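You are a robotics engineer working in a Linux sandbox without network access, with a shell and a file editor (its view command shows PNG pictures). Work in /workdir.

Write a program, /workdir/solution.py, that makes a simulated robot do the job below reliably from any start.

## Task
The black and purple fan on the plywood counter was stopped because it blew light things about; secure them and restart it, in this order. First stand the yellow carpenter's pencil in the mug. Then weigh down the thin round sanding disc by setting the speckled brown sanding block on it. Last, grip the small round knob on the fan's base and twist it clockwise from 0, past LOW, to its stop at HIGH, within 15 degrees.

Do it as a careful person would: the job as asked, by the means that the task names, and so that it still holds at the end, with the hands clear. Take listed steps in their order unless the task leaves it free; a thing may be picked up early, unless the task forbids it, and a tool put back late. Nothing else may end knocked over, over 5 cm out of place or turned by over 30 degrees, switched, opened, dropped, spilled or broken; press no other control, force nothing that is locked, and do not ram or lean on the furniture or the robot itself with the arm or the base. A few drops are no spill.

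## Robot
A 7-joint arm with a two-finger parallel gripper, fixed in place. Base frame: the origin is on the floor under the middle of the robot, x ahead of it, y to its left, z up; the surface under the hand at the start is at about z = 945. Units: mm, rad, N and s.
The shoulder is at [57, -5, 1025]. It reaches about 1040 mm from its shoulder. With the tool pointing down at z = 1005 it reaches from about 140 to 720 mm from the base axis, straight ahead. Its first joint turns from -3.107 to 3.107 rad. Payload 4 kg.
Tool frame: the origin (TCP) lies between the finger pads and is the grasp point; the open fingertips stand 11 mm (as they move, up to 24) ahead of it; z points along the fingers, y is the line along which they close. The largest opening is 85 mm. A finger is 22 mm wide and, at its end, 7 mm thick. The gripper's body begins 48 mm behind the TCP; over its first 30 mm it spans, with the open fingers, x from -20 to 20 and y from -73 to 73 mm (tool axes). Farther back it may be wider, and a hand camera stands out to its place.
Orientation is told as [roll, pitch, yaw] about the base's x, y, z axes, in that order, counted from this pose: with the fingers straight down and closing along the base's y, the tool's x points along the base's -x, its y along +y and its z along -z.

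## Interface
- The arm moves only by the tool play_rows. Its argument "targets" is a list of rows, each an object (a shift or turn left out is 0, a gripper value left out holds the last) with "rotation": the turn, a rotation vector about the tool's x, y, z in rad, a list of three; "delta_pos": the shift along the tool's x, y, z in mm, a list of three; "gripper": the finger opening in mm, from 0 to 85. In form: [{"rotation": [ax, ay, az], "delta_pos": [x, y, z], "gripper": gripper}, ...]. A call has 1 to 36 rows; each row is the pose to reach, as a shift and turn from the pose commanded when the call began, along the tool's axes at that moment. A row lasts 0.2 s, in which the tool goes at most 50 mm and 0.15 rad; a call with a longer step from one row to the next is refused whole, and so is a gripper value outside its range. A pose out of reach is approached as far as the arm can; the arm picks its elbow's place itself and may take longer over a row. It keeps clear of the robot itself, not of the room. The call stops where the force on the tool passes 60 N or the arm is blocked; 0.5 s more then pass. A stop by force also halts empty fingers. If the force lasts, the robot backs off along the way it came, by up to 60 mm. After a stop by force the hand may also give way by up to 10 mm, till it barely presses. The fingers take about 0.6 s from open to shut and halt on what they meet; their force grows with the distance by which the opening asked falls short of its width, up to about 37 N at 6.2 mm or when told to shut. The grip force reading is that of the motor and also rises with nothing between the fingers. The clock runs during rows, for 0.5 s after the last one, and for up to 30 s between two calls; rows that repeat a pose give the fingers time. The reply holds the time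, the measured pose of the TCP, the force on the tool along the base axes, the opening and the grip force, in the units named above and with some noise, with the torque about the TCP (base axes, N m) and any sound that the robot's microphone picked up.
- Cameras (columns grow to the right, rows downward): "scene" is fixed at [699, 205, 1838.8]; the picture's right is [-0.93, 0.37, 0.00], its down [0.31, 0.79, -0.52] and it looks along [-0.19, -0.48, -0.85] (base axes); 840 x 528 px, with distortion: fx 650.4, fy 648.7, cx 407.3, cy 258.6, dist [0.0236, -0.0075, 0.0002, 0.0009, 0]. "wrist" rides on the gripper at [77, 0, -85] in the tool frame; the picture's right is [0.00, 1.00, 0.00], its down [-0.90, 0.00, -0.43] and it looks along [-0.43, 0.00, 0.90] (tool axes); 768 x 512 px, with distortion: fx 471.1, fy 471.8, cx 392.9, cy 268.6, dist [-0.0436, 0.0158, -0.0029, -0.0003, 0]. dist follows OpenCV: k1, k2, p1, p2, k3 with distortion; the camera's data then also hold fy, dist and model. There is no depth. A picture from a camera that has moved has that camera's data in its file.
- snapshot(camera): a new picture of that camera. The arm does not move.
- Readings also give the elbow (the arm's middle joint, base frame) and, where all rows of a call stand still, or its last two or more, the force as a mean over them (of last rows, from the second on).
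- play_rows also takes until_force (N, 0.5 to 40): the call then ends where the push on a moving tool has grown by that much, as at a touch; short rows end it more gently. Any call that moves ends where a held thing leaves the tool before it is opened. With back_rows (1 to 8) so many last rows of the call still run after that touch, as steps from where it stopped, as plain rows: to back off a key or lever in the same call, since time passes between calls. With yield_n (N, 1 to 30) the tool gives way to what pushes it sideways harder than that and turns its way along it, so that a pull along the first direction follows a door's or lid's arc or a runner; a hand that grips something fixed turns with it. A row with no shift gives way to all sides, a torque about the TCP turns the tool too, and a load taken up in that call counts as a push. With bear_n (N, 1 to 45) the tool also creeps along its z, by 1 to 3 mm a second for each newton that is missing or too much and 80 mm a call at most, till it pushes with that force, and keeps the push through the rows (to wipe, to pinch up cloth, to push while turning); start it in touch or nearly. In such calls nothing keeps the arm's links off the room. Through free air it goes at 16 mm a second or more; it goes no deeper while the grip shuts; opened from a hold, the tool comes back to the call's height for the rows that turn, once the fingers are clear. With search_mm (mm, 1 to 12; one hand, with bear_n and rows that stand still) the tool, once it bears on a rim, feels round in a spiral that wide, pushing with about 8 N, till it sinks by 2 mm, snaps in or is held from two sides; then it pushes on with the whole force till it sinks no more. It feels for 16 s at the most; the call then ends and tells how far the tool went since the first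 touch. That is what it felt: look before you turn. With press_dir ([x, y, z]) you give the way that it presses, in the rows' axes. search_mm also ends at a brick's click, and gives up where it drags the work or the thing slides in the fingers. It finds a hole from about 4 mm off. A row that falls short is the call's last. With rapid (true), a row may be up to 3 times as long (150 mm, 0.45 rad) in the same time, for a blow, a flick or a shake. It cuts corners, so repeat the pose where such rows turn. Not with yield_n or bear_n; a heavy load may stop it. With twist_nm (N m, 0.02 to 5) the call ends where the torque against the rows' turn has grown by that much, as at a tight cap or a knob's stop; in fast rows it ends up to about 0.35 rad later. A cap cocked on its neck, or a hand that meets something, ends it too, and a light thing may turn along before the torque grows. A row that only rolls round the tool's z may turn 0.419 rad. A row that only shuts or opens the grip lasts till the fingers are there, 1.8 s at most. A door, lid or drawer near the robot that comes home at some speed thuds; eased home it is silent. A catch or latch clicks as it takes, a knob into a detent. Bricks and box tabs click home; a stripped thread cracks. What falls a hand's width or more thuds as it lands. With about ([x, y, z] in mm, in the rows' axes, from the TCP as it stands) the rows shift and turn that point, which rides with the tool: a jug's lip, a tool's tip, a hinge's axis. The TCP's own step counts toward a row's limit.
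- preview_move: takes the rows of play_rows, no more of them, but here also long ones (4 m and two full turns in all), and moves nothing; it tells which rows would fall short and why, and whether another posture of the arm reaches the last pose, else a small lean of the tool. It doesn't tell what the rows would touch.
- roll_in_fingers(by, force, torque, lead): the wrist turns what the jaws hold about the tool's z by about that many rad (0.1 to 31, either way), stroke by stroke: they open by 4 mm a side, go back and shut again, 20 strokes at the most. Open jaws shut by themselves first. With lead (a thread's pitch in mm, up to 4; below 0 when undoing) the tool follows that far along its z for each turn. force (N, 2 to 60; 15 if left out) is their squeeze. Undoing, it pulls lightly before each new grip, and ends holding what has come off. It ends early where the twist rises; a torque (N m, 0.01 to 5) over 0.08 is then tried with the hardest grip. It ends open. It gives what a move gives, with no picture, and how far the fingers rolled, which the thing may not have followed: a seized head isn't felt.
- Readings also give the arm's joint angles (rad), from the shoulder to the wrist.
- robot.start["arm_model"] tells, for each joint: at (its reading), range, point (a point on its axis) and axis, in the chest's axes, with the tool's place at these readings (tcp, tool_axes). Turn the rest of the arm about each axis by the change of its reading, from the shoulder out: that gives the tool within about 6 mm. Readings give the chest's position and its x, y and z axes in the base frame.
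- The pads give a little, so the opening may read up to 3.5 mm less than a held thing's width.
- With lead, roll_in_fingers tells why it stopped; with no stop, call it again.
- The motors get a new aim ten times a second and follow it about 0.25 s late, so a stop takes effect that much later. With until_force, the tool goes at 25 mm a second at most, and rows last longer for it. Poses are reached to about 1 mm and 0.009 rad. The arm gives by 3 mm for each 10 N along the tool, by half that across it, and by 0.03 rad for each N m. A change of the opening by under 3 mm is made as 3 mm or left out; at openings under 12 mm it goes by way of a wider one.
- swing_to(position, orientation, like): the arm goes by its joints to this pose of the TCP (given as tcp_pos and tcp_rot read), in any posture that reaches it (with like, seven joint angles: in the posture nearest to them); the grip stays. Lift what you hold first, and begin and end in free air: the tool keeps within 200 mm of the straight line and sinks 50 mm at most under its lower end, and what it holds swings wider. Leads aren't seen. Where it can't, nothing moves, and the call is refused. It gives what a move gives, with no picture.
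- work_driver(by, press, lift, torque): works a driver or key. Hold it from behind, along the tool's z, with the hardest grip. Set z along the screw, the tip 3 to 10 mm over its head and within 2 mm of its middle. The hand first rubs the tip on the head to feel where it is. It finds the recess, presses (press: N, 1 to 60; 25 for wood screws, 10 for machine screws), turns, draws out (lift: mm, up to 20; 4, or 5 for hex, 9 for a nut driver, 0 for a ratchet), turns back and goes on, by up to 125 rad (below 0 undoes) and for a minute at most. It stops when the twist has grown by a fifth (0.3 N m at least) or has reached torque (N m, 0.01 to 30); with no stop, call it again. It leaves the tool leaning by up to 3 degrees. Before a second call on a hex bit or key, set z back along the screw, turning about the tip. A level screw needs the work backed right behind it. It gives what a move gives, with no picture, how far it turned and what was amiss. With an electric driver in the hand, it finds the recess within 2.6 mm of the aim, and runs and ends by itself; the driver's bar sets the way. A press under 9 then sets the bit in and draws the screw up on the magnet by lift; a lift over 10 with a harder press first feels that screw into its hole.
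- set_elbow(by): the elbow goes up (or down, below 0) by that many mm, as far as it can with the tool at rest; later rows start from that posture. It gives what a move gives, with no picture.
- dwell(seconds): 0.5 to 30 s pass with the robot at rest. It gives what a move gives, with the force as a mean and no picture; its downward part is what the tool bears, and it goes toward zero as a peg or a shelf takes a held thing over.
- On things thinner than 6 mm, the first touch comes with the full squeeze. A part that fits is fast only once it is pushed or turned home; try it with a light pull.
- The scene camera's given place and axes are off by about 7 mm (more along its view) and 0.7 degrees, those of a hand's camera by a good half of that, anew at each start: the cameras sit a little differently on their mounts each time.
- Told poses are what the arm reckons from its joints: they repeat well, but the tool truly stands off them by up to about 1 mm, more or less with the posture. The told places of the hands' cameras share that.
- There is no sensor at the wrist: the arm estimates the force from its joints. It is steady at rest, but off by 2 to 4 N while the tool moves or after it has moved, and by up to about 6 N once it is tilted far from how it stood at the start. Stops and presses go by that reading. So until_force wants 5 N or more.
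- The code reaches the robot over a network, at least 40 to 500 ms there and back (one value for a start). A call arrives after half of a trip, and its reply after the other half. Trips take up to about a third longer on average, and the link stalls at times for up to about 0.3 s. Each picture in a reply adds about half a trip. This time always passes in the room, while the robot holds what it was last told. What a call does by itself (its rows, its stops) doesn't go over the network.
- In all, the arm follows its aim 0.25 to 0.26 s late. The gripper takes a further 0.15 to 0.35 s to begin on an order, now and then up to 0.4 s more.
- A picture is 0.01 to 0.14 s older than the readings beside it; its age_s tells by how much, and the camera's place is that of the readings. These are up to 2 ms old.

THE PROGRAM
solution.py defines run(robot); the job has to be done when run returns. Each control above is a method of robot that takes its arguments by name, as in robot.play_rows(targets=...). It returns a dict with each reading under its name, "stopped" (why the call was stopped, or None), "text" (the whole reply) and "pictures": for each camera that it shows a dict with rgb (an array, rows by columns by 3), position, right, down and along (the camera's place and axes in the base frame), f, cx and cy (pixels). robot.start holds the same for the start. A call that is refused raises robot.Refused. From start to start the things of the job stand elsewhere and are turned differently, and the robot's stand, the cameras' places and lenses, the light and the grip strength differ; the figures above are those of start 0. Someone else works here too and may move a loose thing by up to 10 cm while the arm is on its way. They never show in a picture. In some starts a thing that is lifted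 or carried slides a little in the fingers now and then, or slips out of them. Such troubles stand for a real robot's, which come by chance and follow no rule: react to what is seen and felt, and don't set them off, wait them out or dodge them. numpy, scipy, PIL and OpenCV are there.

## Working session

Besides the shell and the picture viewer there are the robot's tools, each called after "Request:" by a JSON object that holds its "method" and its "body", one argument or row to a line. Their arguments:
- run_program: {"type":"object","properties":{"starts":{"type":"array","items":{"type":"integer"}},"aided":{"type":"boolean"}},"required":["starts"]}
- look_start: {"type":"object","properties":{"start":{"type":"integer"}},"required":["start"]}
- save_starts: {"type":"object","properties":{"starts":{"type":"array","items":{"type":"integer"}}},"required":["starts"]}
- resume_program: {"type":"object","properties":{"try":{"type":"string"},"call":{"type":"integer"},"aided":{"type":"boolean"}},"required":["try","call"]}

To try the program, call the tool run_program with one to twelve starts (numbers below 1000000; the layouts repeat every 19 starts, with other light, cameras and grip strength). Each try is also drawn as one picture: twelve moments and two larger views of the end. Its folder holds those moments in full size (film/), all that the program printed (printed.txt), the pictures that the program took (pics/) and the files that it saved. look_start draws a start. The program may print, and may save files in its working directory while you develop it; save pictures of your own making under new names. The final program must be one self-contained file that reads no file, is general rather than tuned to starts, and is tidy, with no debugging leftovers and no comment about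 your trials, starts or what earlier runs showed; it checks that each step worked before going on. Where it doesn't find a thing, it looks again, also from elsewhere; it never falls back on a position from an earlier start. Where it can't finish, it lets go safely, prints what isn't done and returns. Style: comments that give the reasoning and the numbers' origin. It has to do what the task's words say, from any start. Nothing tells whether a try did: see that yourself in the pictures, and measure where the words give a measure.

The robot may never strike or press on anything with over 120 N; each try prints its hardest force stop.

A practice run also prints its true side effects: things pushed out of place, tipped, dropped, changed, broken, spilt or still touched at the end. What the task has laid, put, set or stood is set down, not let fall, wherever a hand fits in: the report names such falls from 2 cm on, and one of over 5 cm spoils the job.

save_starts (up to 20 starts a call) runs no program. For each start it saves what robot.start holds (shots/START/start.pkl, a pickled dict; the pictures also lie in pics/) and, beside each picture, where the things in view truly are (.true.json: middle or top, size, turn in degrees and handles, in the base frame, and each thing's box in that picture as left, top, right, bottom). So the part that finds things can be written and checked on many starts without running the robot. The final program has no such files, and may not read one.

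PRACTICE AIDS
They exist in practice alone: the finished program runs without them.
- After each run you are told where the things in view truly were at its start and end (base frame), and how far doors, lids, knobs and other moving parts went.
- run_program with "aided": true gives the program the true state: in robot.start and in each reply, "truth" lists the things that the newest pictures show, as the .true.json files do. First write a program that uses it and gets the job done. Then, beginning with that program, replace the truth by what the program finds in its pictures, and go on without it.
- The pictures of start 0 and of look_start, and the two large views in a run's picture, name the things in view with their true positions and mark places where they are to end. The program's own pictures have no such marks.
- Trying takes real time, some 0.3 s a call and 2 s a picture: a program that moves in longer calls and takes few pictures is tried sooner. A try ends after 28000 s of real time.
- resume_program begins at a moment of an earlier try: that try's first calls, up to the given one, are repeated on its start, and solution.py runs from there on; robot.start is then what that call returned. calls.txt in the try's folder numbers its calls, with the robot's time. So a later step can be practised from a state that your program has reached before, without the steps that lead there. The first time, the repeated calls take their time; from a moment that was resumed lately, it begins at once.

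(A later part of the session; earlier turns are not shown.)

```bash
cd /workdir && cat src/a_base.py src/b_vision.py
```

```text
"""Stand the pencil in the mug, set the sanding block on the disc, turn the fan to HIGH.

The scene camera tells roughly where things are. The wrist camera measures each
one again just before the hand acts on it, and checks the result afterwards.
Units are mm, rad, N and s; places are in the base frame unless said otherwise.
"""
import functools
import heapq
import itertools
from collections import namedtuple

import cv2
import numpy as np
from scipy.spatial import ConvexHull
from scipy.spatial.transform import Rotation

deg = np.radians
UP = np.array([0.0, 0.0, 1.0])

COUNTER = 945.0                                 # height of the counter, as given

# Sizes of the things, measured on them.
PENCIL = np.array([150.0, 15.0, 7.0])           # the yellow part
PENCIL_POINT = 22.0                             # bare wood and lead beyond it, at one end
BLOCK = np.array([110.0, 62.0, 30.0])
DISC_RADIUS, DISC_THICKNESS = 62.5, 2.0
MUG_RADIUS, MUG_BORE, MUG_HEIGHT, MUG_FLOOR = 39.0, 35.0, 95.0, 8.0
MUG_HANDLE, MUG_HANDLE_TOP = 77.0, 80.0         # how far out the handle goes, and how high
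PAD_SIDE = 37.5, 5.45                           # the light strip on the side of a finger's pad

# The fan, in its own axes: from the counter under the knob, x to its back, y to the left.
FAN_BASE, FAN_MIDDLE = np.array([196.0, 192.0, 30.0]), 62.0
FAN_PIVOT, FAN_HUB = np.array([58.0, 0.0, 256.0]), np.array([20.0, 0.0, 275.0])
FAN_RADIUS, FAN_HUB_RADIUS = 141.0, 28.0
FAN_TILT = deg(27)                              # the head leans back by this much
KNOB_WIDTH = 28.0
KNOB_WAIST, KNOB_TOP = 54.0, 57.0               # heights
POINTER, POINTER_MIDDLE = (11.0, 3.5), 8.0      # the white bar on the knob, and its way from the axis
POINTER_AT_HIGH = deg(-60)                      # it is at +60 degrees at 0, and at 0 at LOW

# Where a thing is: the middle of its footprint, and the heading of its length,
# of the mug's handle or of the fan's back.
Spot = namedtuple("Spot", "at yaw")
Pose = namedtuple("Pose", "p R")                # TCP, and the tool's axes as columns
# The pencil in the tool frame: the point that is pinched, its direction in the
# plane of the pads, and its length from there to the far end of the yellow part.
Hold = namedtuple("Hold", "pinch angle length")


class Unfinished(Exception):
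    """The job can't go on; the message says why."""


class Slipped(Exception):
    """What the hand held has left the fingers."""


# ---------------------------------------------------------------- geometry

def heading(angle):
    angle = np.asarray(angle, float)
    return np.stack([np.cos(angle), np.sin(angle), np.zeros_like(angle)], -1)


def pad_direction(angle):
    """A direction in the plane of the pads, counted from the tool's x toward its z."""
    return heading(angle)[..., [0, 2, 1]]


def bearing(v):
    return np.arctan2(v[1], v[0])


def wrap(angle, period=2 * np.pi):
    return (angle + period / 2) % period - period / 2


def turn(vector):
    return Rotation.from_rotvec(vector).as_matrix()


def turn_between(a, b):
    """Rotation vector that takes the axes a to the axes b, told in the axes a."""
    return Rotation.from_matrix(a.T @ b).as_rotvec()


def place(points, spot):
    """Points given in a thing's own axes, in the base frame."""
    return np.asarray(points, float) @ turn(spot.yaw * UP).T + spot.at


def tool_axes(azimuth, lean):
    """Fingers that close level and lean from straight down toward the azimuth.

    The camera is on the azimuth's side: on top of the hand if the lean is
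    positive, under it if it is negative.
    """
    x = np.cos(lean) * heading(azimuth) + np.sin(lean) * UP
    z = np.sin(lean) * heading(azimuth) - np.cos(lean) * UP
    return np.column_stack([x, np.cross(z, x), z])


def backed(pose, by):
    return Pose(pose.p - by * pose.R[:, 2], pose.R)


def raised(pose, by):
    return Pose(pose.p + by * UP, pose.R)


# ---------------------------------------------------------------- pictures

CAMERA_PLACE = np.array([77.0, 0.0, -85.0])     # the wrist camera in the tool frame, as given
CAMERA_PITCH = np.arctan2(0.43, 0.90)           # its view leans toward the fingers
SPHERE = np.array([v / np.linalg.norm(v) for v in itertools.product((-1, 0, 1), repeat=3) if any(v)])


def ramp(x, zero, one):
    return np.clip((x - zero) / (one - zero), 0, 1)


def blur(image, sigma):
    return cv2.GaussianBlur(image.astype(np.float32), (0, 0), sigma)


class Picture:
    """A camera picture, as layers that tell how much each pixel looks like each thing."""

    def __init__(self, data, shift=0.0, hidden=()):
        """shift corrects the camera's place; hidden lists balls that block its view."""
        self.place = np.array(data["position"]) + shift
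        self.axes = np.array([data["right"], data["down"], data["along"]])
        self.focal = np.array([data["f"], data.get("fy", data["f"])])
        self.centre = np.array([data["cx"], data["cy"]])
        self.lens = data.get("dist", np.zeros(5))

        blocked = np.zeros(data["rgb"].shape[:2], np.uint8)
        for *middle, radius in hidden:
            rim = self.pixels(middle + (radius + 3) * SPHERE)
            if np.isfinite(rim).all():
                cv2.fillConvexPoly(blocked, cv2.convexHull(rim.astype(np.int32)), 1)

        # Logarithms, less those of the plywood, don't depend on exposure or colour cast.
        # Grain and shadows change "light" and "warm", but leave "green" alone.
        r, g, b = np.log(blur(data["rgb"], 1) + 6).transpose(2, 0, 1)
        tone = np.array([g, r - b, 2 * g - r - b])
        wood = (r - b > 0.25) & (g > 3.6) & (tone[2] > -0.05) & (blocked == 0)
        tone -= np.median(tone[:, wood] if wood.any() else tone.reshape(3, -1), axis=1)[:, None, None]
        tone[:, blocked > 0] = np.nan
        light, warm, green = tone
        # Each ramp runs from the shade of the surroundings to that of the thing.
        self.layers = {
            "light": light,
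            "green": green,
            "wood": ramp(np.abs(warm), 0.4, 0.25) * ramp(np.abs(green), 0.14, 0.07) * ramp(light, -1.3, -0.8),
            "pencil": ramp(green, 0.1, 0.65) * ramp(warm, -0.2, 0.1),
            "block": (ramp(self.speckle(data["rgb"]), 0.012, 0.028) * ramp(warm, -0.2, 0.0)
                      * ramp(green, -0.03, 0.13) * ramp(green, 0.4, 0.25)),
            "disc": ramp(warm, 0.2, 0.7) * ramp(green, -0.6, -0.35) * ramp(green, 0.35, 0.2),
            "mug": ramp(green - warm, -0.1, 0.7) * ramp(light, -1.4, -0.7),
            "fan": ramp(light, 0.2, -0.5) * ramp(warm, -0.1, -0.6),
            "purple": ramp(green, -0.1, -0.35) * ramp(warm, 0.1, -0.15),
        }

    def speckle(self, rgb):
        """Contrast along its weakest direction: high on specks, low on grain and plain edges."""
        per_mm = self.focal[0] * max(-self.axes[2, 2], 0.5) / max(self.place[2] - COUNTER - BLOCK[2], 100)
        dy, dx = np.gradient(blur(np.log(rgb[..., 1] + 6.0), max(0.6, per_mm)) * max(1, per_mm))
        xx, xy, yy = (blur(part, max(1.5, 2.5 * per_mm)) for part in (dx * dx, dx * dy, dy * dy))
        return blur(np.sqrt(np.maximum((xx + yy) / 2 - np.hypot((xx - yy) / 2, xy), 0)), 3 * per_mm)

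    def pixels(self, points):
        """Where points appear; NaN for those behind the camera or far outside its view."""
        own = (points - self.place) @ self.axes.T
        x, y = np.moveaxis(own[..., :2] / np.maximum(own[..., 2:], 1e-3), -1, 0)
        r2 = np.where(x * x + y * y < 2.5, x * x + y * y, np.nan)
        k1, k2, p1, p2, k3 = self.lens
        gain = 1 + r2 * (k1 + r2 * (k2 + r2 * k3)) + 2 * (p1 * y + p2 * x)
        return np.stack([x * gain + p2 * r2, y * gain + p1 * r2], -1) * self.focal + self.centre

    def read(self, layer, points):
        """A layer's values at a table of points; NaN where the camera doesn't see them."""
        where = np.nan_to_num(self.pixels(points), nan=-9).astype(np.float32)
        return np.vstack([cv2.remap(self.layers[layer], where[row:row + 30000], None, cv2.INTER_LINEAR,
                                    borderValue=np.nan) for row in range(0, len(where), 30000)])

    def step(self, layer, points, normals, reach):
        """How much a layer falls from reach mm inside an outline to as far outside."""
        return self.read(layer, points - reach * normals) - self.read(layer, points + reach * normals)


# ---------------------------------------------------------------- fitting shapes to pictures

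def mean_seen(values, share=0.5):
    """Mean of each row over what is seen, which shrinks where that is less than the share."""
    return np.nansum(values, -1) / np.maximum(np.isfinite(values).sum(-1), share * values.shape[-1])


def ring(radius, count=40):
    """Points round a circle, and their outward normals."""
    normals = heading(np.arange(count) * 2 * np.pi / count)
    return radius * normals, normals


def frame(length, width, corner, spacing, middle=0.0):
    """Points along the sides of a rectangle, short of its corners, and their outward normals."""
    points, normals = [], []
    for side, (out, along) in enumerate(2 * [(length / 2, width / 2), (width / 2, length / 2)]):
        normal, tangent = heading([side * np.pi / 2, (side + 1) * np.pi / 2])
        for offset in np.linspace(corner - along, along - corner, max(3, int(2 * along / spacing))):
            points.append(out * normal + offset * tangent)
            normals.append(normal)
    return np.array(points) + [middle, 0, 0], np.array(normals)


def grid(*ranges):
    return np.stack(np.meshgrid(*ranges, indexing="ij"), -1).reshape(-1, len(ranges)).astype(float)


def climb(fit, guesses, step, reaches):
    """Improve the best guess on ever finer grids round it; step scales a grid to its reach."""
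    guess = guesses[fit(guesses, reaches[0]).argmax()]
    offsets = grid(*[(-2, -1, 0, 1, 2) if size else (0,) for size in step]) * step
    for reach in reaches:
        guesses = guess + offsets * reach
        scores = fit(guesses, reach)
        guess = guesses[scores >= scores.max() - 0.01 * abs(scores.max())].mean(axis=0)
    return guess


def spread(points, guesses, origin=COUNTER):
    """Points in a thing's own axes, for each guess (x, y, yaw) of where it is."""
    x, y, yaw = guesses.T[..., None]
    u, v, w = np.moveaxis(points, -1, 0)
    return np.stack(np.broadcast_arrays(x + u * np.cos(yaw) - v * np.sin(yaw),
                                        y + u * np.sin(yaw) + v * np.cos(yaw), w + origin), -1)


def fill(picture, layer, points, guesses):
    return mean_seen(picture.read(layer, spread(points, guesses)))


def speckled_top(picture, guesses, reach):
    top = np.vstack([frame(*BLOCK[:2] * size, 0, 12)[0] for size in (0.3, 0.7)]) + BLOCK[2] * UP
    return fill(picture, "block", top, guesses)


def light_rim(picture, guesses, reach):
    """A rim that is lighter than the inside, on something that stands on plywood."""
    rim, outward = ring(MUG_BORE + 1.5)
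    rim, inside = (picture.read("light", spread(rim + MUG_HEIGHT * UP - inward * outward, guesses))
                   for inward in (0, 2 + 2 * reach))
    standing = ramp(fill(picture, "wood", (MUG_RADIUS + 20) * outward[::2], guesses), 0.1, 0.4)
    return np.maximum(mean_seen(np.tanh(2 * (rim - inside))), 0) * standing


def purple_hub(picture, guesses, reach):
    """The base is nearly square; the hub, lighter than the grille all round, tells its front."""
    outward = ring(1, 12)[0] @ turn([0, FAN_TILT - np.pi / 2, 0]).T
    hub, grille = (spread(FAN_HUB + (FAN_HUB_RADIUS + by * reach) * outward, guesses) for by in (-1.5, 1.5))
    lighter = ramp(picture.read("light", hub) - picture.read("light", grille), 0.0, 0.5)
    return mean_seen(picture.read("purple", hub) * lighter, 1) ** 2


# For each thing: the outline of its foot, and its height; the turn after which it looks the
# same; the radius of a ring in its own colour; how coarse a search may be, in mm; its least
# score when it is in full view; and a mark that tells it from other things of its colour.
Look = namedtuple("Look", "outline height period core reach least mark", defaults=(None,))
LOOKS = {"pencil": Look(frame(*PENCIL[:2], 2, 5), PENCIL[2], np.pi, 4, 5.0, 0.15),
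         "block": Look(frame(*BLOCK[:2], 4, 4), BLOCK[2], np.pi, 20, 7.0, 0.12, speckled_top),
         "disc": Look(ring(DISC_RADIUS), DISC_THICKNESS, 0, 48, 7.0, 0.3),
         "mug": Look(ring(MUG_RADIUS), MUG_HEIGHT, 0, 36, 4.0, 0.09, light_rim),
         "fan": Look(frame(*FAN_BASE[:2], 18, 8, FAN_MIDDLE), FAN_BASE[2], 2 * np.pi, 25, 10.0, 0.1, purple_hub)}


def outline_steps(name, picture, guesses, reach):
    """How much the thing's layer falls across its outline, at each point and for each guess."""
    look = LOOKS[name]
    points, normals = spread(look.outline[0], guesses), spread(look.outline[1], guesses * [0, 0, 1], 0)
    # The outline runs along the foot of a side that faces the camera, else along its top.
    points[..., 2] += look.height * (((picture.place - points) * normals).sum(-1) < 0)
    return picture.step(name, points, normals, reach)


def score(name, picture, guesses, reach, marked=True):
    """How well the thing fits at each guess, from 0 to about 1. What isn't seen counts as 0."""
    scores, mark = mean_seen(outline_steps(name, picture, guesses, reach), 1), LOOKS[name].mark
    return scores * mark(picture, guesses, reach) if mark and marked else scores


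def best_fit(name, picture, middle, radius, yaw=None):
    """The best guess for the named thing within the radius of the middle, and its score.

    A thing whose yaw is about known needs no mark to be told from others.
    """
    look = LOOKS[name]
    fit = functools.partial(score, name, picture, marked=yaw is None)
    steps = np.arange(-radius, radius + 1, 1.3 * look.reach)
    places = grid(steps, steps, [0])
    places = places[np.linalg.norm(places, axis=1) <= radius] + [*middle[:2], 0]
    # Only places that show the thing's colour, with plywood round them, are worth the whole search.
    promise = (fill(picture, name, ring(look.core, 8)[0] + look.height * UP, places)
               * ramp(fill(picture, "wood", ring(120, 12)[0], places), 0.0, 0.3))
    yaws = np.arange(0, look.period or 0.1, deg(7.5)) if yaw is None else yaw + deg(np.arange(-15, 16, 5))
    count = np.clip((promise > 0.1).sum(), 50, 48000 // len(yaws))
    guesses = [places[np.argsort(-promise)[:count]] + [0, 0, angle] for angle in yaws]
    scores = np.concatenate([fit(part, look.reach) for part in guesses])
    guesses, peaks = np.vstack(guesses), []
    for _ in range(4):
        guess = guesses[scores.argmax()]
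        scores[np.linalg.norm(guesses - guess, axis=1) < 2.5 * look.reach] = -1
        pixel = np.linalg.norm(picture.place - [*guess[:2], COUNTER]) / picture.focal[0]
        reaches = np.geomspace(look.reach, max(1.5 * pixel, look.reach / 4), 5)
        peaks.append(climb(fit, guess[None], [0.5, 0.5, 0.01 * bool(look.period)], reaches))
    scores = fit(np.array(peaks), 0.6 * look.reach)
    return peaks[scores.argmax()], scores.max()


def find(name, picture, middle, radius, share=0.9, yaw=None):
    """Where the named thing is; None unless it shows, with that share of its outline."""
    guess, fit = best_fit(name, picture, middle, radius, yaw)
    shown = np.isfinite(outline_steps(name, picture, guess[None], 1)).mean()
    if shown < share or fit < LOOKS[name].least * shown:
        return None
    x, y, yaw = guess
    if name == "mug":
        # The handle is a pale bar with plywood beside it. One that hides behind the mug scores half.
        guesses, bar = grid([x], [y], deg(np.arange(0, 360, 5))), grid((50, 56, 62, 68), [0], [MUG_HANDLE_TOP])
        on, left, right = (fill(picture, "mug", bar + [0, side, 0], guesses) for side in (0, 15, -15))
        yaw = guesses[(on - (left + right) / 4).argmax(), 2]
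    return Spot(np.array([x, y, COUNTER]), yaw)


def find_pointer(picture, fan):
    """The knob's axis and the heading of the white bar on its top; None if that doesn't show."""
    points, normals = frame(*POINTER, 1.0, 1.2, POINTER_MIDDLE)
    ends = np.abs(normals[:, 0]) > 0.5

    def fit(guesses, reach):
        outline = spread(points + KNOB_TOP * UP, guesses), spread(normals, guesses * [0, 0, 1], 0)
        step = np.tanh(picture.step("light", *outline, reach))
        return 0.7 * mean_seen(step[:, ~ends], 1) + 0.3 * mean_seen(step[:, ends], 1)

    near = np.arange(-12, 12.1, 1.0)
    guesses = grid(near, near, deg(np.arange(-78, 79, 6))) + [*fan.at[:2], fan.yaw]
    guess = climb(fit, guesses, [0.4, 0.4, 0.04], (1.6, 1.2, 0.9))
    return Spot(np.array([*guess[:2], COUNTER]), guess[2]) if fit(guess[None], 1.4)[0] > 0.65 else None


def find_standing_pencil(picture, mug):
    """The heading of a pencil that leans from inside the mug over its rim; None if there is none."""
    guesses, scores = grid([mug.at[0]], [mug.at[1]], deg(np.arange(0, 360, 4))), 0
    for slope in deg([50, 58, 66, 74]):
        inside, above = (fill(picture, "pencil", np.outer(np.arange(first, last, 4), pad_direction(slope))
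                              + [MUG_BORE - 3, 0, MUG_HEIGHT], guesses) for first, last in ((-40, -10), (0, 30)))
        scores = np.maximum(scores, np.sqrt(inside * above))
    return bearing((scores > 0.8 * scores.max()) @ heading(guesses[:, 2])) if scores.max() > 0.55 else None


def find_held_pencil(picture, tool, hold, width):
    """How the pencil now lies between the fingers; None if it doesn't show.

    It can only slide and turn in the plane of the pads. In each row of the
    picture its apparent width tells how far it is from the camera.
    """
    camera = (picture.place - tool.p) @ tool.R
    rays = pad_direction(deg(np.arange(122, 84, -0.25)))        # from the fingertips to the picture's top
    across = np.linspace(-14, 14, 281)                          # at 100 mm from the camera
    rows = picture.place + (100 * rays[:, None] + np.outer(across - 0.7 * camera[1], [0, 1, 0])) @ tool.R.T
    green, middle = picture.read("green", rows), np.abs(across) < 3
    slope = np.gradient(np.nan_to_num(green), axis=1)
    apparent = (across[np.where(across > 2, slope, 0).argmin(axis=1)]
                - across[np.where(across < -2, slope, 0).argmax(axis=1)])
    start = camera * [1, 0, 1] - hold.pinch
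    points = start + rays * (100 * width / np.maximum(apparent, 1))[:, None]
    yellow = np.flatnonzero(np.median(picture.read("pencil", rows)[:, middle], axis=1) > 0.3)
    if len(yellow) < 20:
        return None
    angle = np.median(np.arctan2(points[:, 2], points[:, 0])[yellow[len(yellow) // 3:]])
    on_line = yellow[np.abs(np.cross(points[yellow], pad_direction(angle))[:, 1]) < 12]
    if len(on_line) < 15:
        return None
    length = np.median(points[on_line[-5:]] @ pad_direction(angle)) + 2
    cut_off = np.isnan(green[on_line[-1]:][:6, middle]).any()
    return Hold(hold.pinch, angle, max(length, hold.length) if cut_off else length)


def camera_error(picture, tool, opening):
    """How far the wrist camera is off its told place, in the tool frame.

    The light side of each finger's pad shows at a known place in the tool frame.
    """
    tip = fingertip(opening)
    points, normals = frame(*PAD_SIDE, 1.0, 2.0)
    points, normals = points[:, ::-1] + [11, opening / 2 + 4.85, tip - PAD_SIDE[0] / 2], normals[:, ::-1]
    # Toward the tip the strip stands against the background, which may be of any shade.
    backed_by_finger = (points[:, 2] < tip - 12) | (normals[:, 1] < -0.5)
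    points, normals = (np.vstack([part[backed_by_finger], part[backed_by_finger] * [1, -1, 1]])
                       for part in (points, normals))
    ends = np.abs(normals[:, 2]) > 0.5

    def fit(errors, reach):
        outline = tool.p + (points - errors[:, None]) @ tool.R.T
        step = np.tanh(picture.step("light", outline, normals @ tool.R.T, reach))
        return mean_seen(step[:, ~ends], 0.8) + 0.3 * mean_seen(step[:, ends], 1)

    return climb(fit, grid(*3 * [np.arange(-18, 19, 1.6)]), np.full(3, 0.8), (1.2, 0.9, 0.7, 0.5))


class Eyes:
    """Takes the pictures, and learns where the wrist camera really sits."""

    def __init__(self, robot, arm):
        self.robot, self.arm = robot, arm
        camera, tool = self.camera_pose(robot.start["pictures"]["wrist"]), arm.pose
        self.mount = Pose((camera.p - tool.p) @ tool.R, tool.R.T @ camera.R)
        self.errors = []

    @staticmethod
    def camera_pose(data):
        return Pose(np.array(data["position"]), np.array([data["right"], data["down"], data["along"]]).T)

    def snap(self, camera):
        return self.robot.snapshot(camera=camera)["pictures"][camera]

    def wrist(self, hide=True):
        """A new picture from the hand, by default with the hand and its load blanked; and the tool's pose."""
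        data = self.snap("wrist")
        camera = self.camera_pose(data)
        R = camera.R @ self.mount.R.T
        tool = Pose(camera.p - R @ self.mount.p, R)
        if len(self.errors) < 5 and not self.arm.holds:
            self.errors.append(camera_error(Picture(data), tool, self.arm.opening))
        balls = self.arm.balls() if hide else np.zeros((0, 4))
        hidden = np.c_[tool.p + balls[:, :3] @ R.T, balls[:, 3]]
        return Picture(data, R @ np.median(self.errors, axis=0), hidden), tool
```

```bash
cd /workdir && cat src/c_arm.py src/d_plan.py
```

```text
# ---------------------------------------------------------------- clearance

def fingertip(opening):
    """How far the fingertips stand ahead of the TCP.

    They swing on 57 mm links: 24 mm when nearly shut, 11 mm when fully open.
    """
    return 24.0 - 0.93 * (57.0 - np.sqrt(57.0 ** 2 - (opening / 2 - 5.0) ** 2))


def hand_balls(opening):
    """Balls (x, y, z, radius in the tool frame) that fill the hand's measured outline."""
    tip, pad = fingertip(opening), opening / 2
    side = [(x, pad + 3.5, tip - 4, 4) for x in (-7, 0, 7)]
    side += [(x, pad + 7, tip - back, 7) for x in (-5, 5) for back in (18, 30)]
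    side += [(x, pad + 21, tip - 46, 10) for x in (-5, 5)]            # finger joint
    side += [(0, 55 + pad / 6, z, 13) for z in (tip - 70, tip - 92)]  # knuckle
    side += [(0, 22, z, 22) for z in (-70, -92)]                      # palm
    side += [(-42, 6, z, 17) for z in (-94, -108)]                    # box opposite the camera
    side += [(79, 10, -100, 18), (58, 28, -153, 20)]                  # camera, sensor bar
    side = np.array(side, float)
    stem = [(0, 0, -z, 39) for z in (130, 165, 200)] + [(0, 0, -z, 52) for z in (240, 275, 310)]
    return np.vstack([side, side * [1, -1, 1, 1], stem])


def outside(excess):
    """Distance from a solid, given by how much a point exceeds each of its half sizes."""
    return np.linalg.norm(np.maximum(excess, 0), axis=1) + np.minimum(excess.max(axis=1), 0)


def box_gap(points, middle, half):
    return outside(np.abs(points - middle) - half)


def drum_gap(points, middle, axis, radius, half):
    along = (points - middle) @ axis
    across = np.linalg.norm(points - middle - along[:, None] * axis, axis=1)
    return outside(np.c_[across - radius, np.abs(along) - half])


def gap_to(name, spot, points):
    """Distance of each point from the named thing."""
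    own = (points - spot.at) @ turn(spot.yaw * UP)
    if name == "block":
        return box_gap(own, BLOCK * UP / 2, BLOCK / 2)
    if name == "mug":
        return np.minimum(drum_gap(own, MUG_HEIGHT / 2 * UP, UP, MUG_RADIUS, MUG_HEIGHT / 2),
                          box_gap(own, [MUG_HANDLE - 20, 0, 55], [20, 8, 33]))
    if name == "pencil":                        # the part over the mug's rim; it leans along x
        return box_gap(own, [42, 0, 125], [22, 14, 30])
    own[:, 1] = np.abs(own[:, 1])               # the fan is symmetrical
    axis = np.array([np.cos(FAN_TILT), 0.0, -np.sin(FAN_TILT)])
    return np.min([drum_gap(own, FAN_PIVOT + 8 * axis, axis, FAN_RADIUS, 48),
                   box_gap(own, [60, 0, 17], [102, 100, 18]),         # base
                   box_gap(own, [22, 107, 62], [42, 15, 30]),         # yoke, which spreads upward
                   box_gap(own, [40, 130, 120], [38, 20, 32]),
                   box_gap(own, [55, 150, 215], [32, 18, 68])], axis=0)


# ---------------------------------------------------------------- the arm

class Arm:
    """Moves the hand, and works out which postures reach a pose."""

    LEVEL = np.diag([-1.0, 1.0, -1.0])          # the tool's axes at roll = pitch = yaw = 0

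    def __init__(self, robot):
        self.robot = robot
        self.reading = robot.start
        self.aim = self.pose                    # rows count from the commanded pose
        model, chest = robot.start["arm_model"], np.array(robot.start["chest position"])
        self.zero = np.array(model["at"])
        self.points = np.array(model["point"]) + chest
        self.axes = np.array(model["axis"])
        self.tool = Pose(model["tcp"] + chest, np.array(model["tool_axes"]).T)
        self.shoulder = np.append(self.points[0, :2], self.points[1, 2])
        self.upper, self.fore, self.hand = np.linalg.norm(
            np.diff([*self.points[1::2], self.tool.p], axis=0), axis=1)
        self.limit = np.array(model["range"])[:, 1]
        self.load = np.zeros((0, 4))            # balls that fill what the hand holds

    @property
    def pose(self):
        R = Rotation.from_euler("xyz", self.reading["tcp_rot"]).as_matrix() @ self.LEVEL
        return Pose(np.array(self.reading["tcp_pos"], float), R)

    @property
    def joints(self):
        return np.array(self.reading["joint angles"], float)

    @property
    def opening(self):
        return self.reading["grip_width"]

    @property
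    def holds(self):
        return len(self.load) > 0

    def balls(self):
        return np.vstack([hand_balls(self.opening), self.load])

    def skeleton(self, postures):
        """For each posture: the TCP, the tool's axes and a point on each joint."""
        postures = np.atleast_2d(postures)
        R, shift, points = np.tile(np.eye(3), (len(postures), 1, 1)), 0.0, []
        for axis, point, angles in zip(self.axes, self.points, (postures - self.zero).T):
            points.append(R @ point + shift)
            R = R @ turn(angles[:, None] * axis)
            shift = points[-1] - R @ point
        return R @ self.tool.p + shift, R @ self.tool.R, np.stack(points, 1)

    def postures(self, pose):
        """The two elbow-up postures at this pose (wrist bent either way), or None."""
        wrist = pose.p - self.hand * pose.R[:, 2] - self.shoulder
        cosine = (wrist @ wrist - self.upper ** 2 - self.fore ** 2) / (2 * self.upper * self.fore)
        if not np.cos(self.limit[3] - 0.08) < cosine < np.cos(0.3):
            return None
        elbow, swivel = np.arccos(cosine), bearing(wrist)
        lift = (np.arctan2(np.hypot(*wrist[:2]), wrist[2])
                - np.arctan2(self.fore * np.sin(elbow), self.upper + self.fore * cosine))
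        # With all joints at zero the tool points up, turned by half a turn.
        M = (turn(swivel * UP) @ turn([0, lift + elbow, 0])).T @ pose.R @ np.diag([-1.0, -1.0, 1.0])
        first, last = -np.arctan2(M[1, 2], M[0, 2]), -np.arctan2(M[2, 1], -M[2, 0])
        bend = np.arccos(np.clip(M[2, 2], -1, 1))
        return np.array([[swivel, lift, 0, elbow, first, bend, last],
                         [swivel, lift, 0, elbow, wrap(first + np.pi), -bend, wrap(last + np.pi)]])

    def track(self, poses):
        """Postures in which to run through these poses, with their strain; or None."""
        both = [self.postures(pose) for pose in poses]
        if any(pair is None for pair in both):
            return None
        best = None
        for joints in np.unwrap(both, axis=0).transpose(1, 0, 2):
            # A post stands behind the robot on its left; the elbow may not lean far that way.
            swivel, lift = joints[0, :2]
            if (np.abs(joints) > self.limit - 0.1).any() or (lift < 0 and self.upper * np.sin(lift) * np.sin(swivel) > 80):
                continue
            # Strain: twisted wrist joints, a straight wrist, a stretched elbow.
            strain = ((np.abs(joints[:, [4, 6]]).max(axis=0) / 2.5) ** 4).sum()
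            strain += max(0, 1 - np.abs(joints[:, 5]).min() / 0.35)
            strain += max(0, 1.5 - joints[:, 3].min() / 0.4)
            if best is None or strain < best[1]:
                best = joints, strain
        return best

    def _take(self, reading, aim):
        self.reading = reading
        reached = not reading["stopped"] and np.linalg.norm(self.pose.p - aim.p) < 8
        self.aim = aim if reached else self.pose
        if self.holds and (self.opening < 4 or "left the tool" in str(reading["stopped"])):
            self.load = self.load[:0]
            raise Slipped
        return reached

    def follow(self, poses, opening=None, **guards):
        """Run through the poses, a row each; tells whether the last one was reached."""
        for first in range(0, len(poses), 36):
            part, rows = poses[first:first + 36], []
            for pose in part:
                rows.append({"rotation": turn_between(self.aim.R, pose.R).tolist(),
                             "delta_pos": ((pose.p - self.aim.p) @ self.aim.R).tolist()})
                if opening is not None:
                    rows[-1]["gripper"] = float(opening)
            if not self._take(self.robot.play_rows(targets=rows, **guards), part[-1]):
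                return False
        return True

    def move(self, pose, step=25.0, **guards):
        """Go straight to the pose, by at most step mm a row; a turn counts 250 mm for each rad."""
        (p, R), twist = self.aim, turn_between(self.aim.R, pose.R)
        rows = int(max(np.linalg.norm(pose.p - p), 250 * np.linalg.norm(twist)) / step) + 1
        return self.follow([Pose(p + t * (pose.p - p), R @ turn(t * twist))
                            for t in np.arange(1, rows + 1) / rows], **guards)

    def ease(self, by):
        """Rise out of a touch. In free air the reading is the commanded pose again."""
        self.move(raised(self.aim, by), step=5)
        self.aim = self.pose

    def touch(self, pose, force):
        """Go down toward the pose till something bears; tells whether it did.

        The force is only an estimate, so a stop counts once it comes twice at the same place.
        """
        last = np.inf
        for _ in range(4):
            if self.move(pose, step=2.5, until_force=force):
                return False
            if abs(self.pose.p[2] - last) < 3:
                break
            last = self.pose.p[2]
            self.ease(4)
        return True

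    def grip(self, opening):
        """Set the fingers and wait for them; gives the opening that they reach."""
        if opening:
            self.load = self.load[:0]
        self.follow([self.aim] * 4, opening)
        return self.opening

    def swing(self, joints, pose=None):
        """Go to this posture by the joints; tells whether it got there."""
        pose = pose or Pose(*(part[0] for part in self.skeleton(joints)[:2]))
        angles = Rotation.from_matrix(pose.R @ self.LEVEL).as_euler("xyz")
        try:
            return self._take(self.robot.swing_to(position=pose.p.tolist(), orientation=angles.tolist(),
                                                  like=joints.tolist()), pose)
        except self.robot.Refused:
            # Trace the same path by rows, feeling for whatever may be in the way. The first four
            # joints turn by 0.04 rad a row at most, which keeps within a row's 50 mm at full reach.
            change = np.abs(joints - self.joints)
            count = int((change.sum() + 1.5 * change[:4].sum()) / 0.1) + 3
            path = [Pose(*pair) for pair in zip(*self.skeleton(np.linspace(self.joints, joints, count))[:2])]
            return self.follow(path[1:-1] + [pose], until_force=20) and np.abs(joints - self.joints).max() < 1


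# ---------------------------------------------------------------- planning

# One way to do a step: the poses that the hand runs through (it swings to the
# first), the balls that fill it on the way, how much it is disliked, and its settings.
Way = namedtuple("Way", "poses balls cost how", defaults=(0.0, None))


class Planner:
    """Chooses among ways to do a step, and takes the hand there without touching anything."""

    def __init__(self, arm, spots):
        self.arm = arm
        self.spots = spots                      # where each thing was last seen
        self.middle = np.append(arm.pose.p[:2], COUNTER)    # of the things, once some are seen
        self.home = (arm.shoulder + arm.pose.p) / 2
        self.pencil_lean = None                 # heading of the pencil, once it is in the mug

    def radial(self, point):
        return bearing(point - self.arm.shoulder)

    def obstacles(self):
        """What stands up from the counter; a lying pencil and the disc pass under the hand."""
        things = {name: self.spots[name] for name in ("fan", "mug", "block") if name in self.spots}
        if self.pencil_lean is not None and "mug" in things:
            things["pencil"] = Spot(things["mug"].at, self.pencil_lean)
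        return things

    def free_room(self):
        """Sides of the area known to be clear: 250 mm round the robot and the job's things."""
        middles = [self.arm.shoulder, self.home, self.middle, *(spot.at for spot in self.spots.values())]
        return ConvexHull(np.vstack([middle + ring(250, 12)[0] for middle in middles])[:, :2]).equations

    def gaps(self, postures, balls):
        """Least clearance of the hand, filled by these balls, and the forearm from each obstacle."""
        p, R, points = self.arm.skeleton(postures)
        hand = p[:, None] + balls[:, :3] @ R.transpose(0, 2, 1)
        forearm = np.linspace(points[:, 3], points[:, 5], 6, axis=1)
        middles = np.concatenate([hand, forearm], axis=1).reshape(-1, 3)
        radii = np.tile(np.append(balls[:, 3], np.full(6, 52.0)), len(p))
        gaps = {name: gap_to(name, spot, middles) for name, spot in self.obstacles().items()}
        gaps["counter"] = middles[:, 2] - COUNTER
        sides = self.free_room()
        gaps["room"] = -(middles[:, :2] @ sides[:, :2].T + sides[:, 2]).max(axis=1)
        return {name: (gap - radii).min() for name, gap in gaps.items()}

    def rank(self, ways, ignore=(), least=4.0):
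        """The ways that the arm can take, best first, as (cost, way, first posture)."""
        middle = np.mean([self.home, *(spot.at for spot in self.spots.values())], axis=0)
        ranked = []
        for way in ways:
            track = self.arm.track(way.poses)
            if track is None:
                continue
            joints, strain = track
            gap = min(gap for name, gap in self.gaps(joints, way.balls).items()
                      if name not in (*ignore, "counter"))
            if gap >= least:
                stray = np.linalg.norm((backed(way.poses[-1], self.arm.hand).p - middle)[:2])
                cost = (way.cost + strain + 5 * max(0, 1 - gap / 30) ** 2 + max(0, stray - 300) / 150
                        + 0.08 * np.abs(joints[0] - self.arm.joints).max())
                ranked.append((cost, way, joints[0]))
        return sorted(ranked, key=lambda entry: entry[0])

    def is_free(self, start, end, wanted):
        """Whether the straight swing between two postures keeps the wanted clearances."""
        postures = np.linspace(start, end, int(np.abs(end - start).max() / 0.05) + 2)
        path = self.arm.skeleton(postures)[0]
        along = path[-1] - path[0]
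        share = np.clip((path - path[0]) @ along / (along @ along + 1), 0, 1)
        aside = np.linalg.norm(path - path[0] - share[:, None] * along, axis=1)
        # Stay inside the bounds of swing_to, so that it has no cause for a detour of its own.
        if aside.max() > 170 or path[:, 2].min() < path[[0, -1], 2].min() - 35:
            return False
        return all(gap >= wanted[name] for name, gap in self.gaps(postures, self.arm.balls()).items())

    def route(self, goal):
        """The shortest chain of free swings to a posture, over raised postures in between."""
        start, rng = self.arm.joints, np.random.default_rng(0)
        ends = [self.gaps(joints, self.arm.balls()) for joints in (start, goal)]
        wanted = {name: min(45, ends[0][name] - 3, ends[1][name] - 3) for name in ends[0]}
        vias = start + rng.uniform(-0.1, 1.1, (120, 7)) * (goal - start) + rng.normal(0, 0.15, (120, 7))
        vias[:, 1:4] = rng.uniform([-0.1, 0, 0.8], [0.6, 0, 2.3], (120, 3))
        lifts = np.outer([0.12, 0.25], np.eye(7)[1])                # the shoulder alone lifts the hand
        vias = np.vstack([vias, start - lifts, goal - lifts])
        vias = vias[(np.abs(vias) < self.arm.limit - 0.1).all(axis=1) & (self.arm.skeleton(vias)[0][:, 2] < 1380)]
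        nodes = [start, goal, *(via for via in vias if self.is_free(via, via, wanted))]
        length = np.abs(np.array(nodes)[:, None] - nodes).max(axis=2) + 0.3
        queue, reached = [(0.0, 0.0, [0])], set()
        while queue:
            _, so_far, chain = heapq.heappop(queue)
            last = chain[-1]
            if last in reached or (last and not self.is_free(nodes[chain[-2]], nodes[last], wanted)):
                continue
            if last == 1:
                return [nodes[index] for index in chain[1:]]
            reached.add(last)
            for index in set(range(len(nodes))) - reached:
                further = so_far + length[last, index]
                heapq.heappush(queue, (further + length[index, 1] * (index != 1), further, chain + [index]))
        return None

    def take(self, ways, **limits):
        """Go to the beginning of the best way that can be reached, and give that way."""
        for _, way, joints in self.rank(ways, **limits)[:8]:
            route = self.route(joints)
            if route and all(self.arm.swing(via) for via in route[:-1]) and self.arm.swing(joints, way.poses[0]):
                return way
        return None
```

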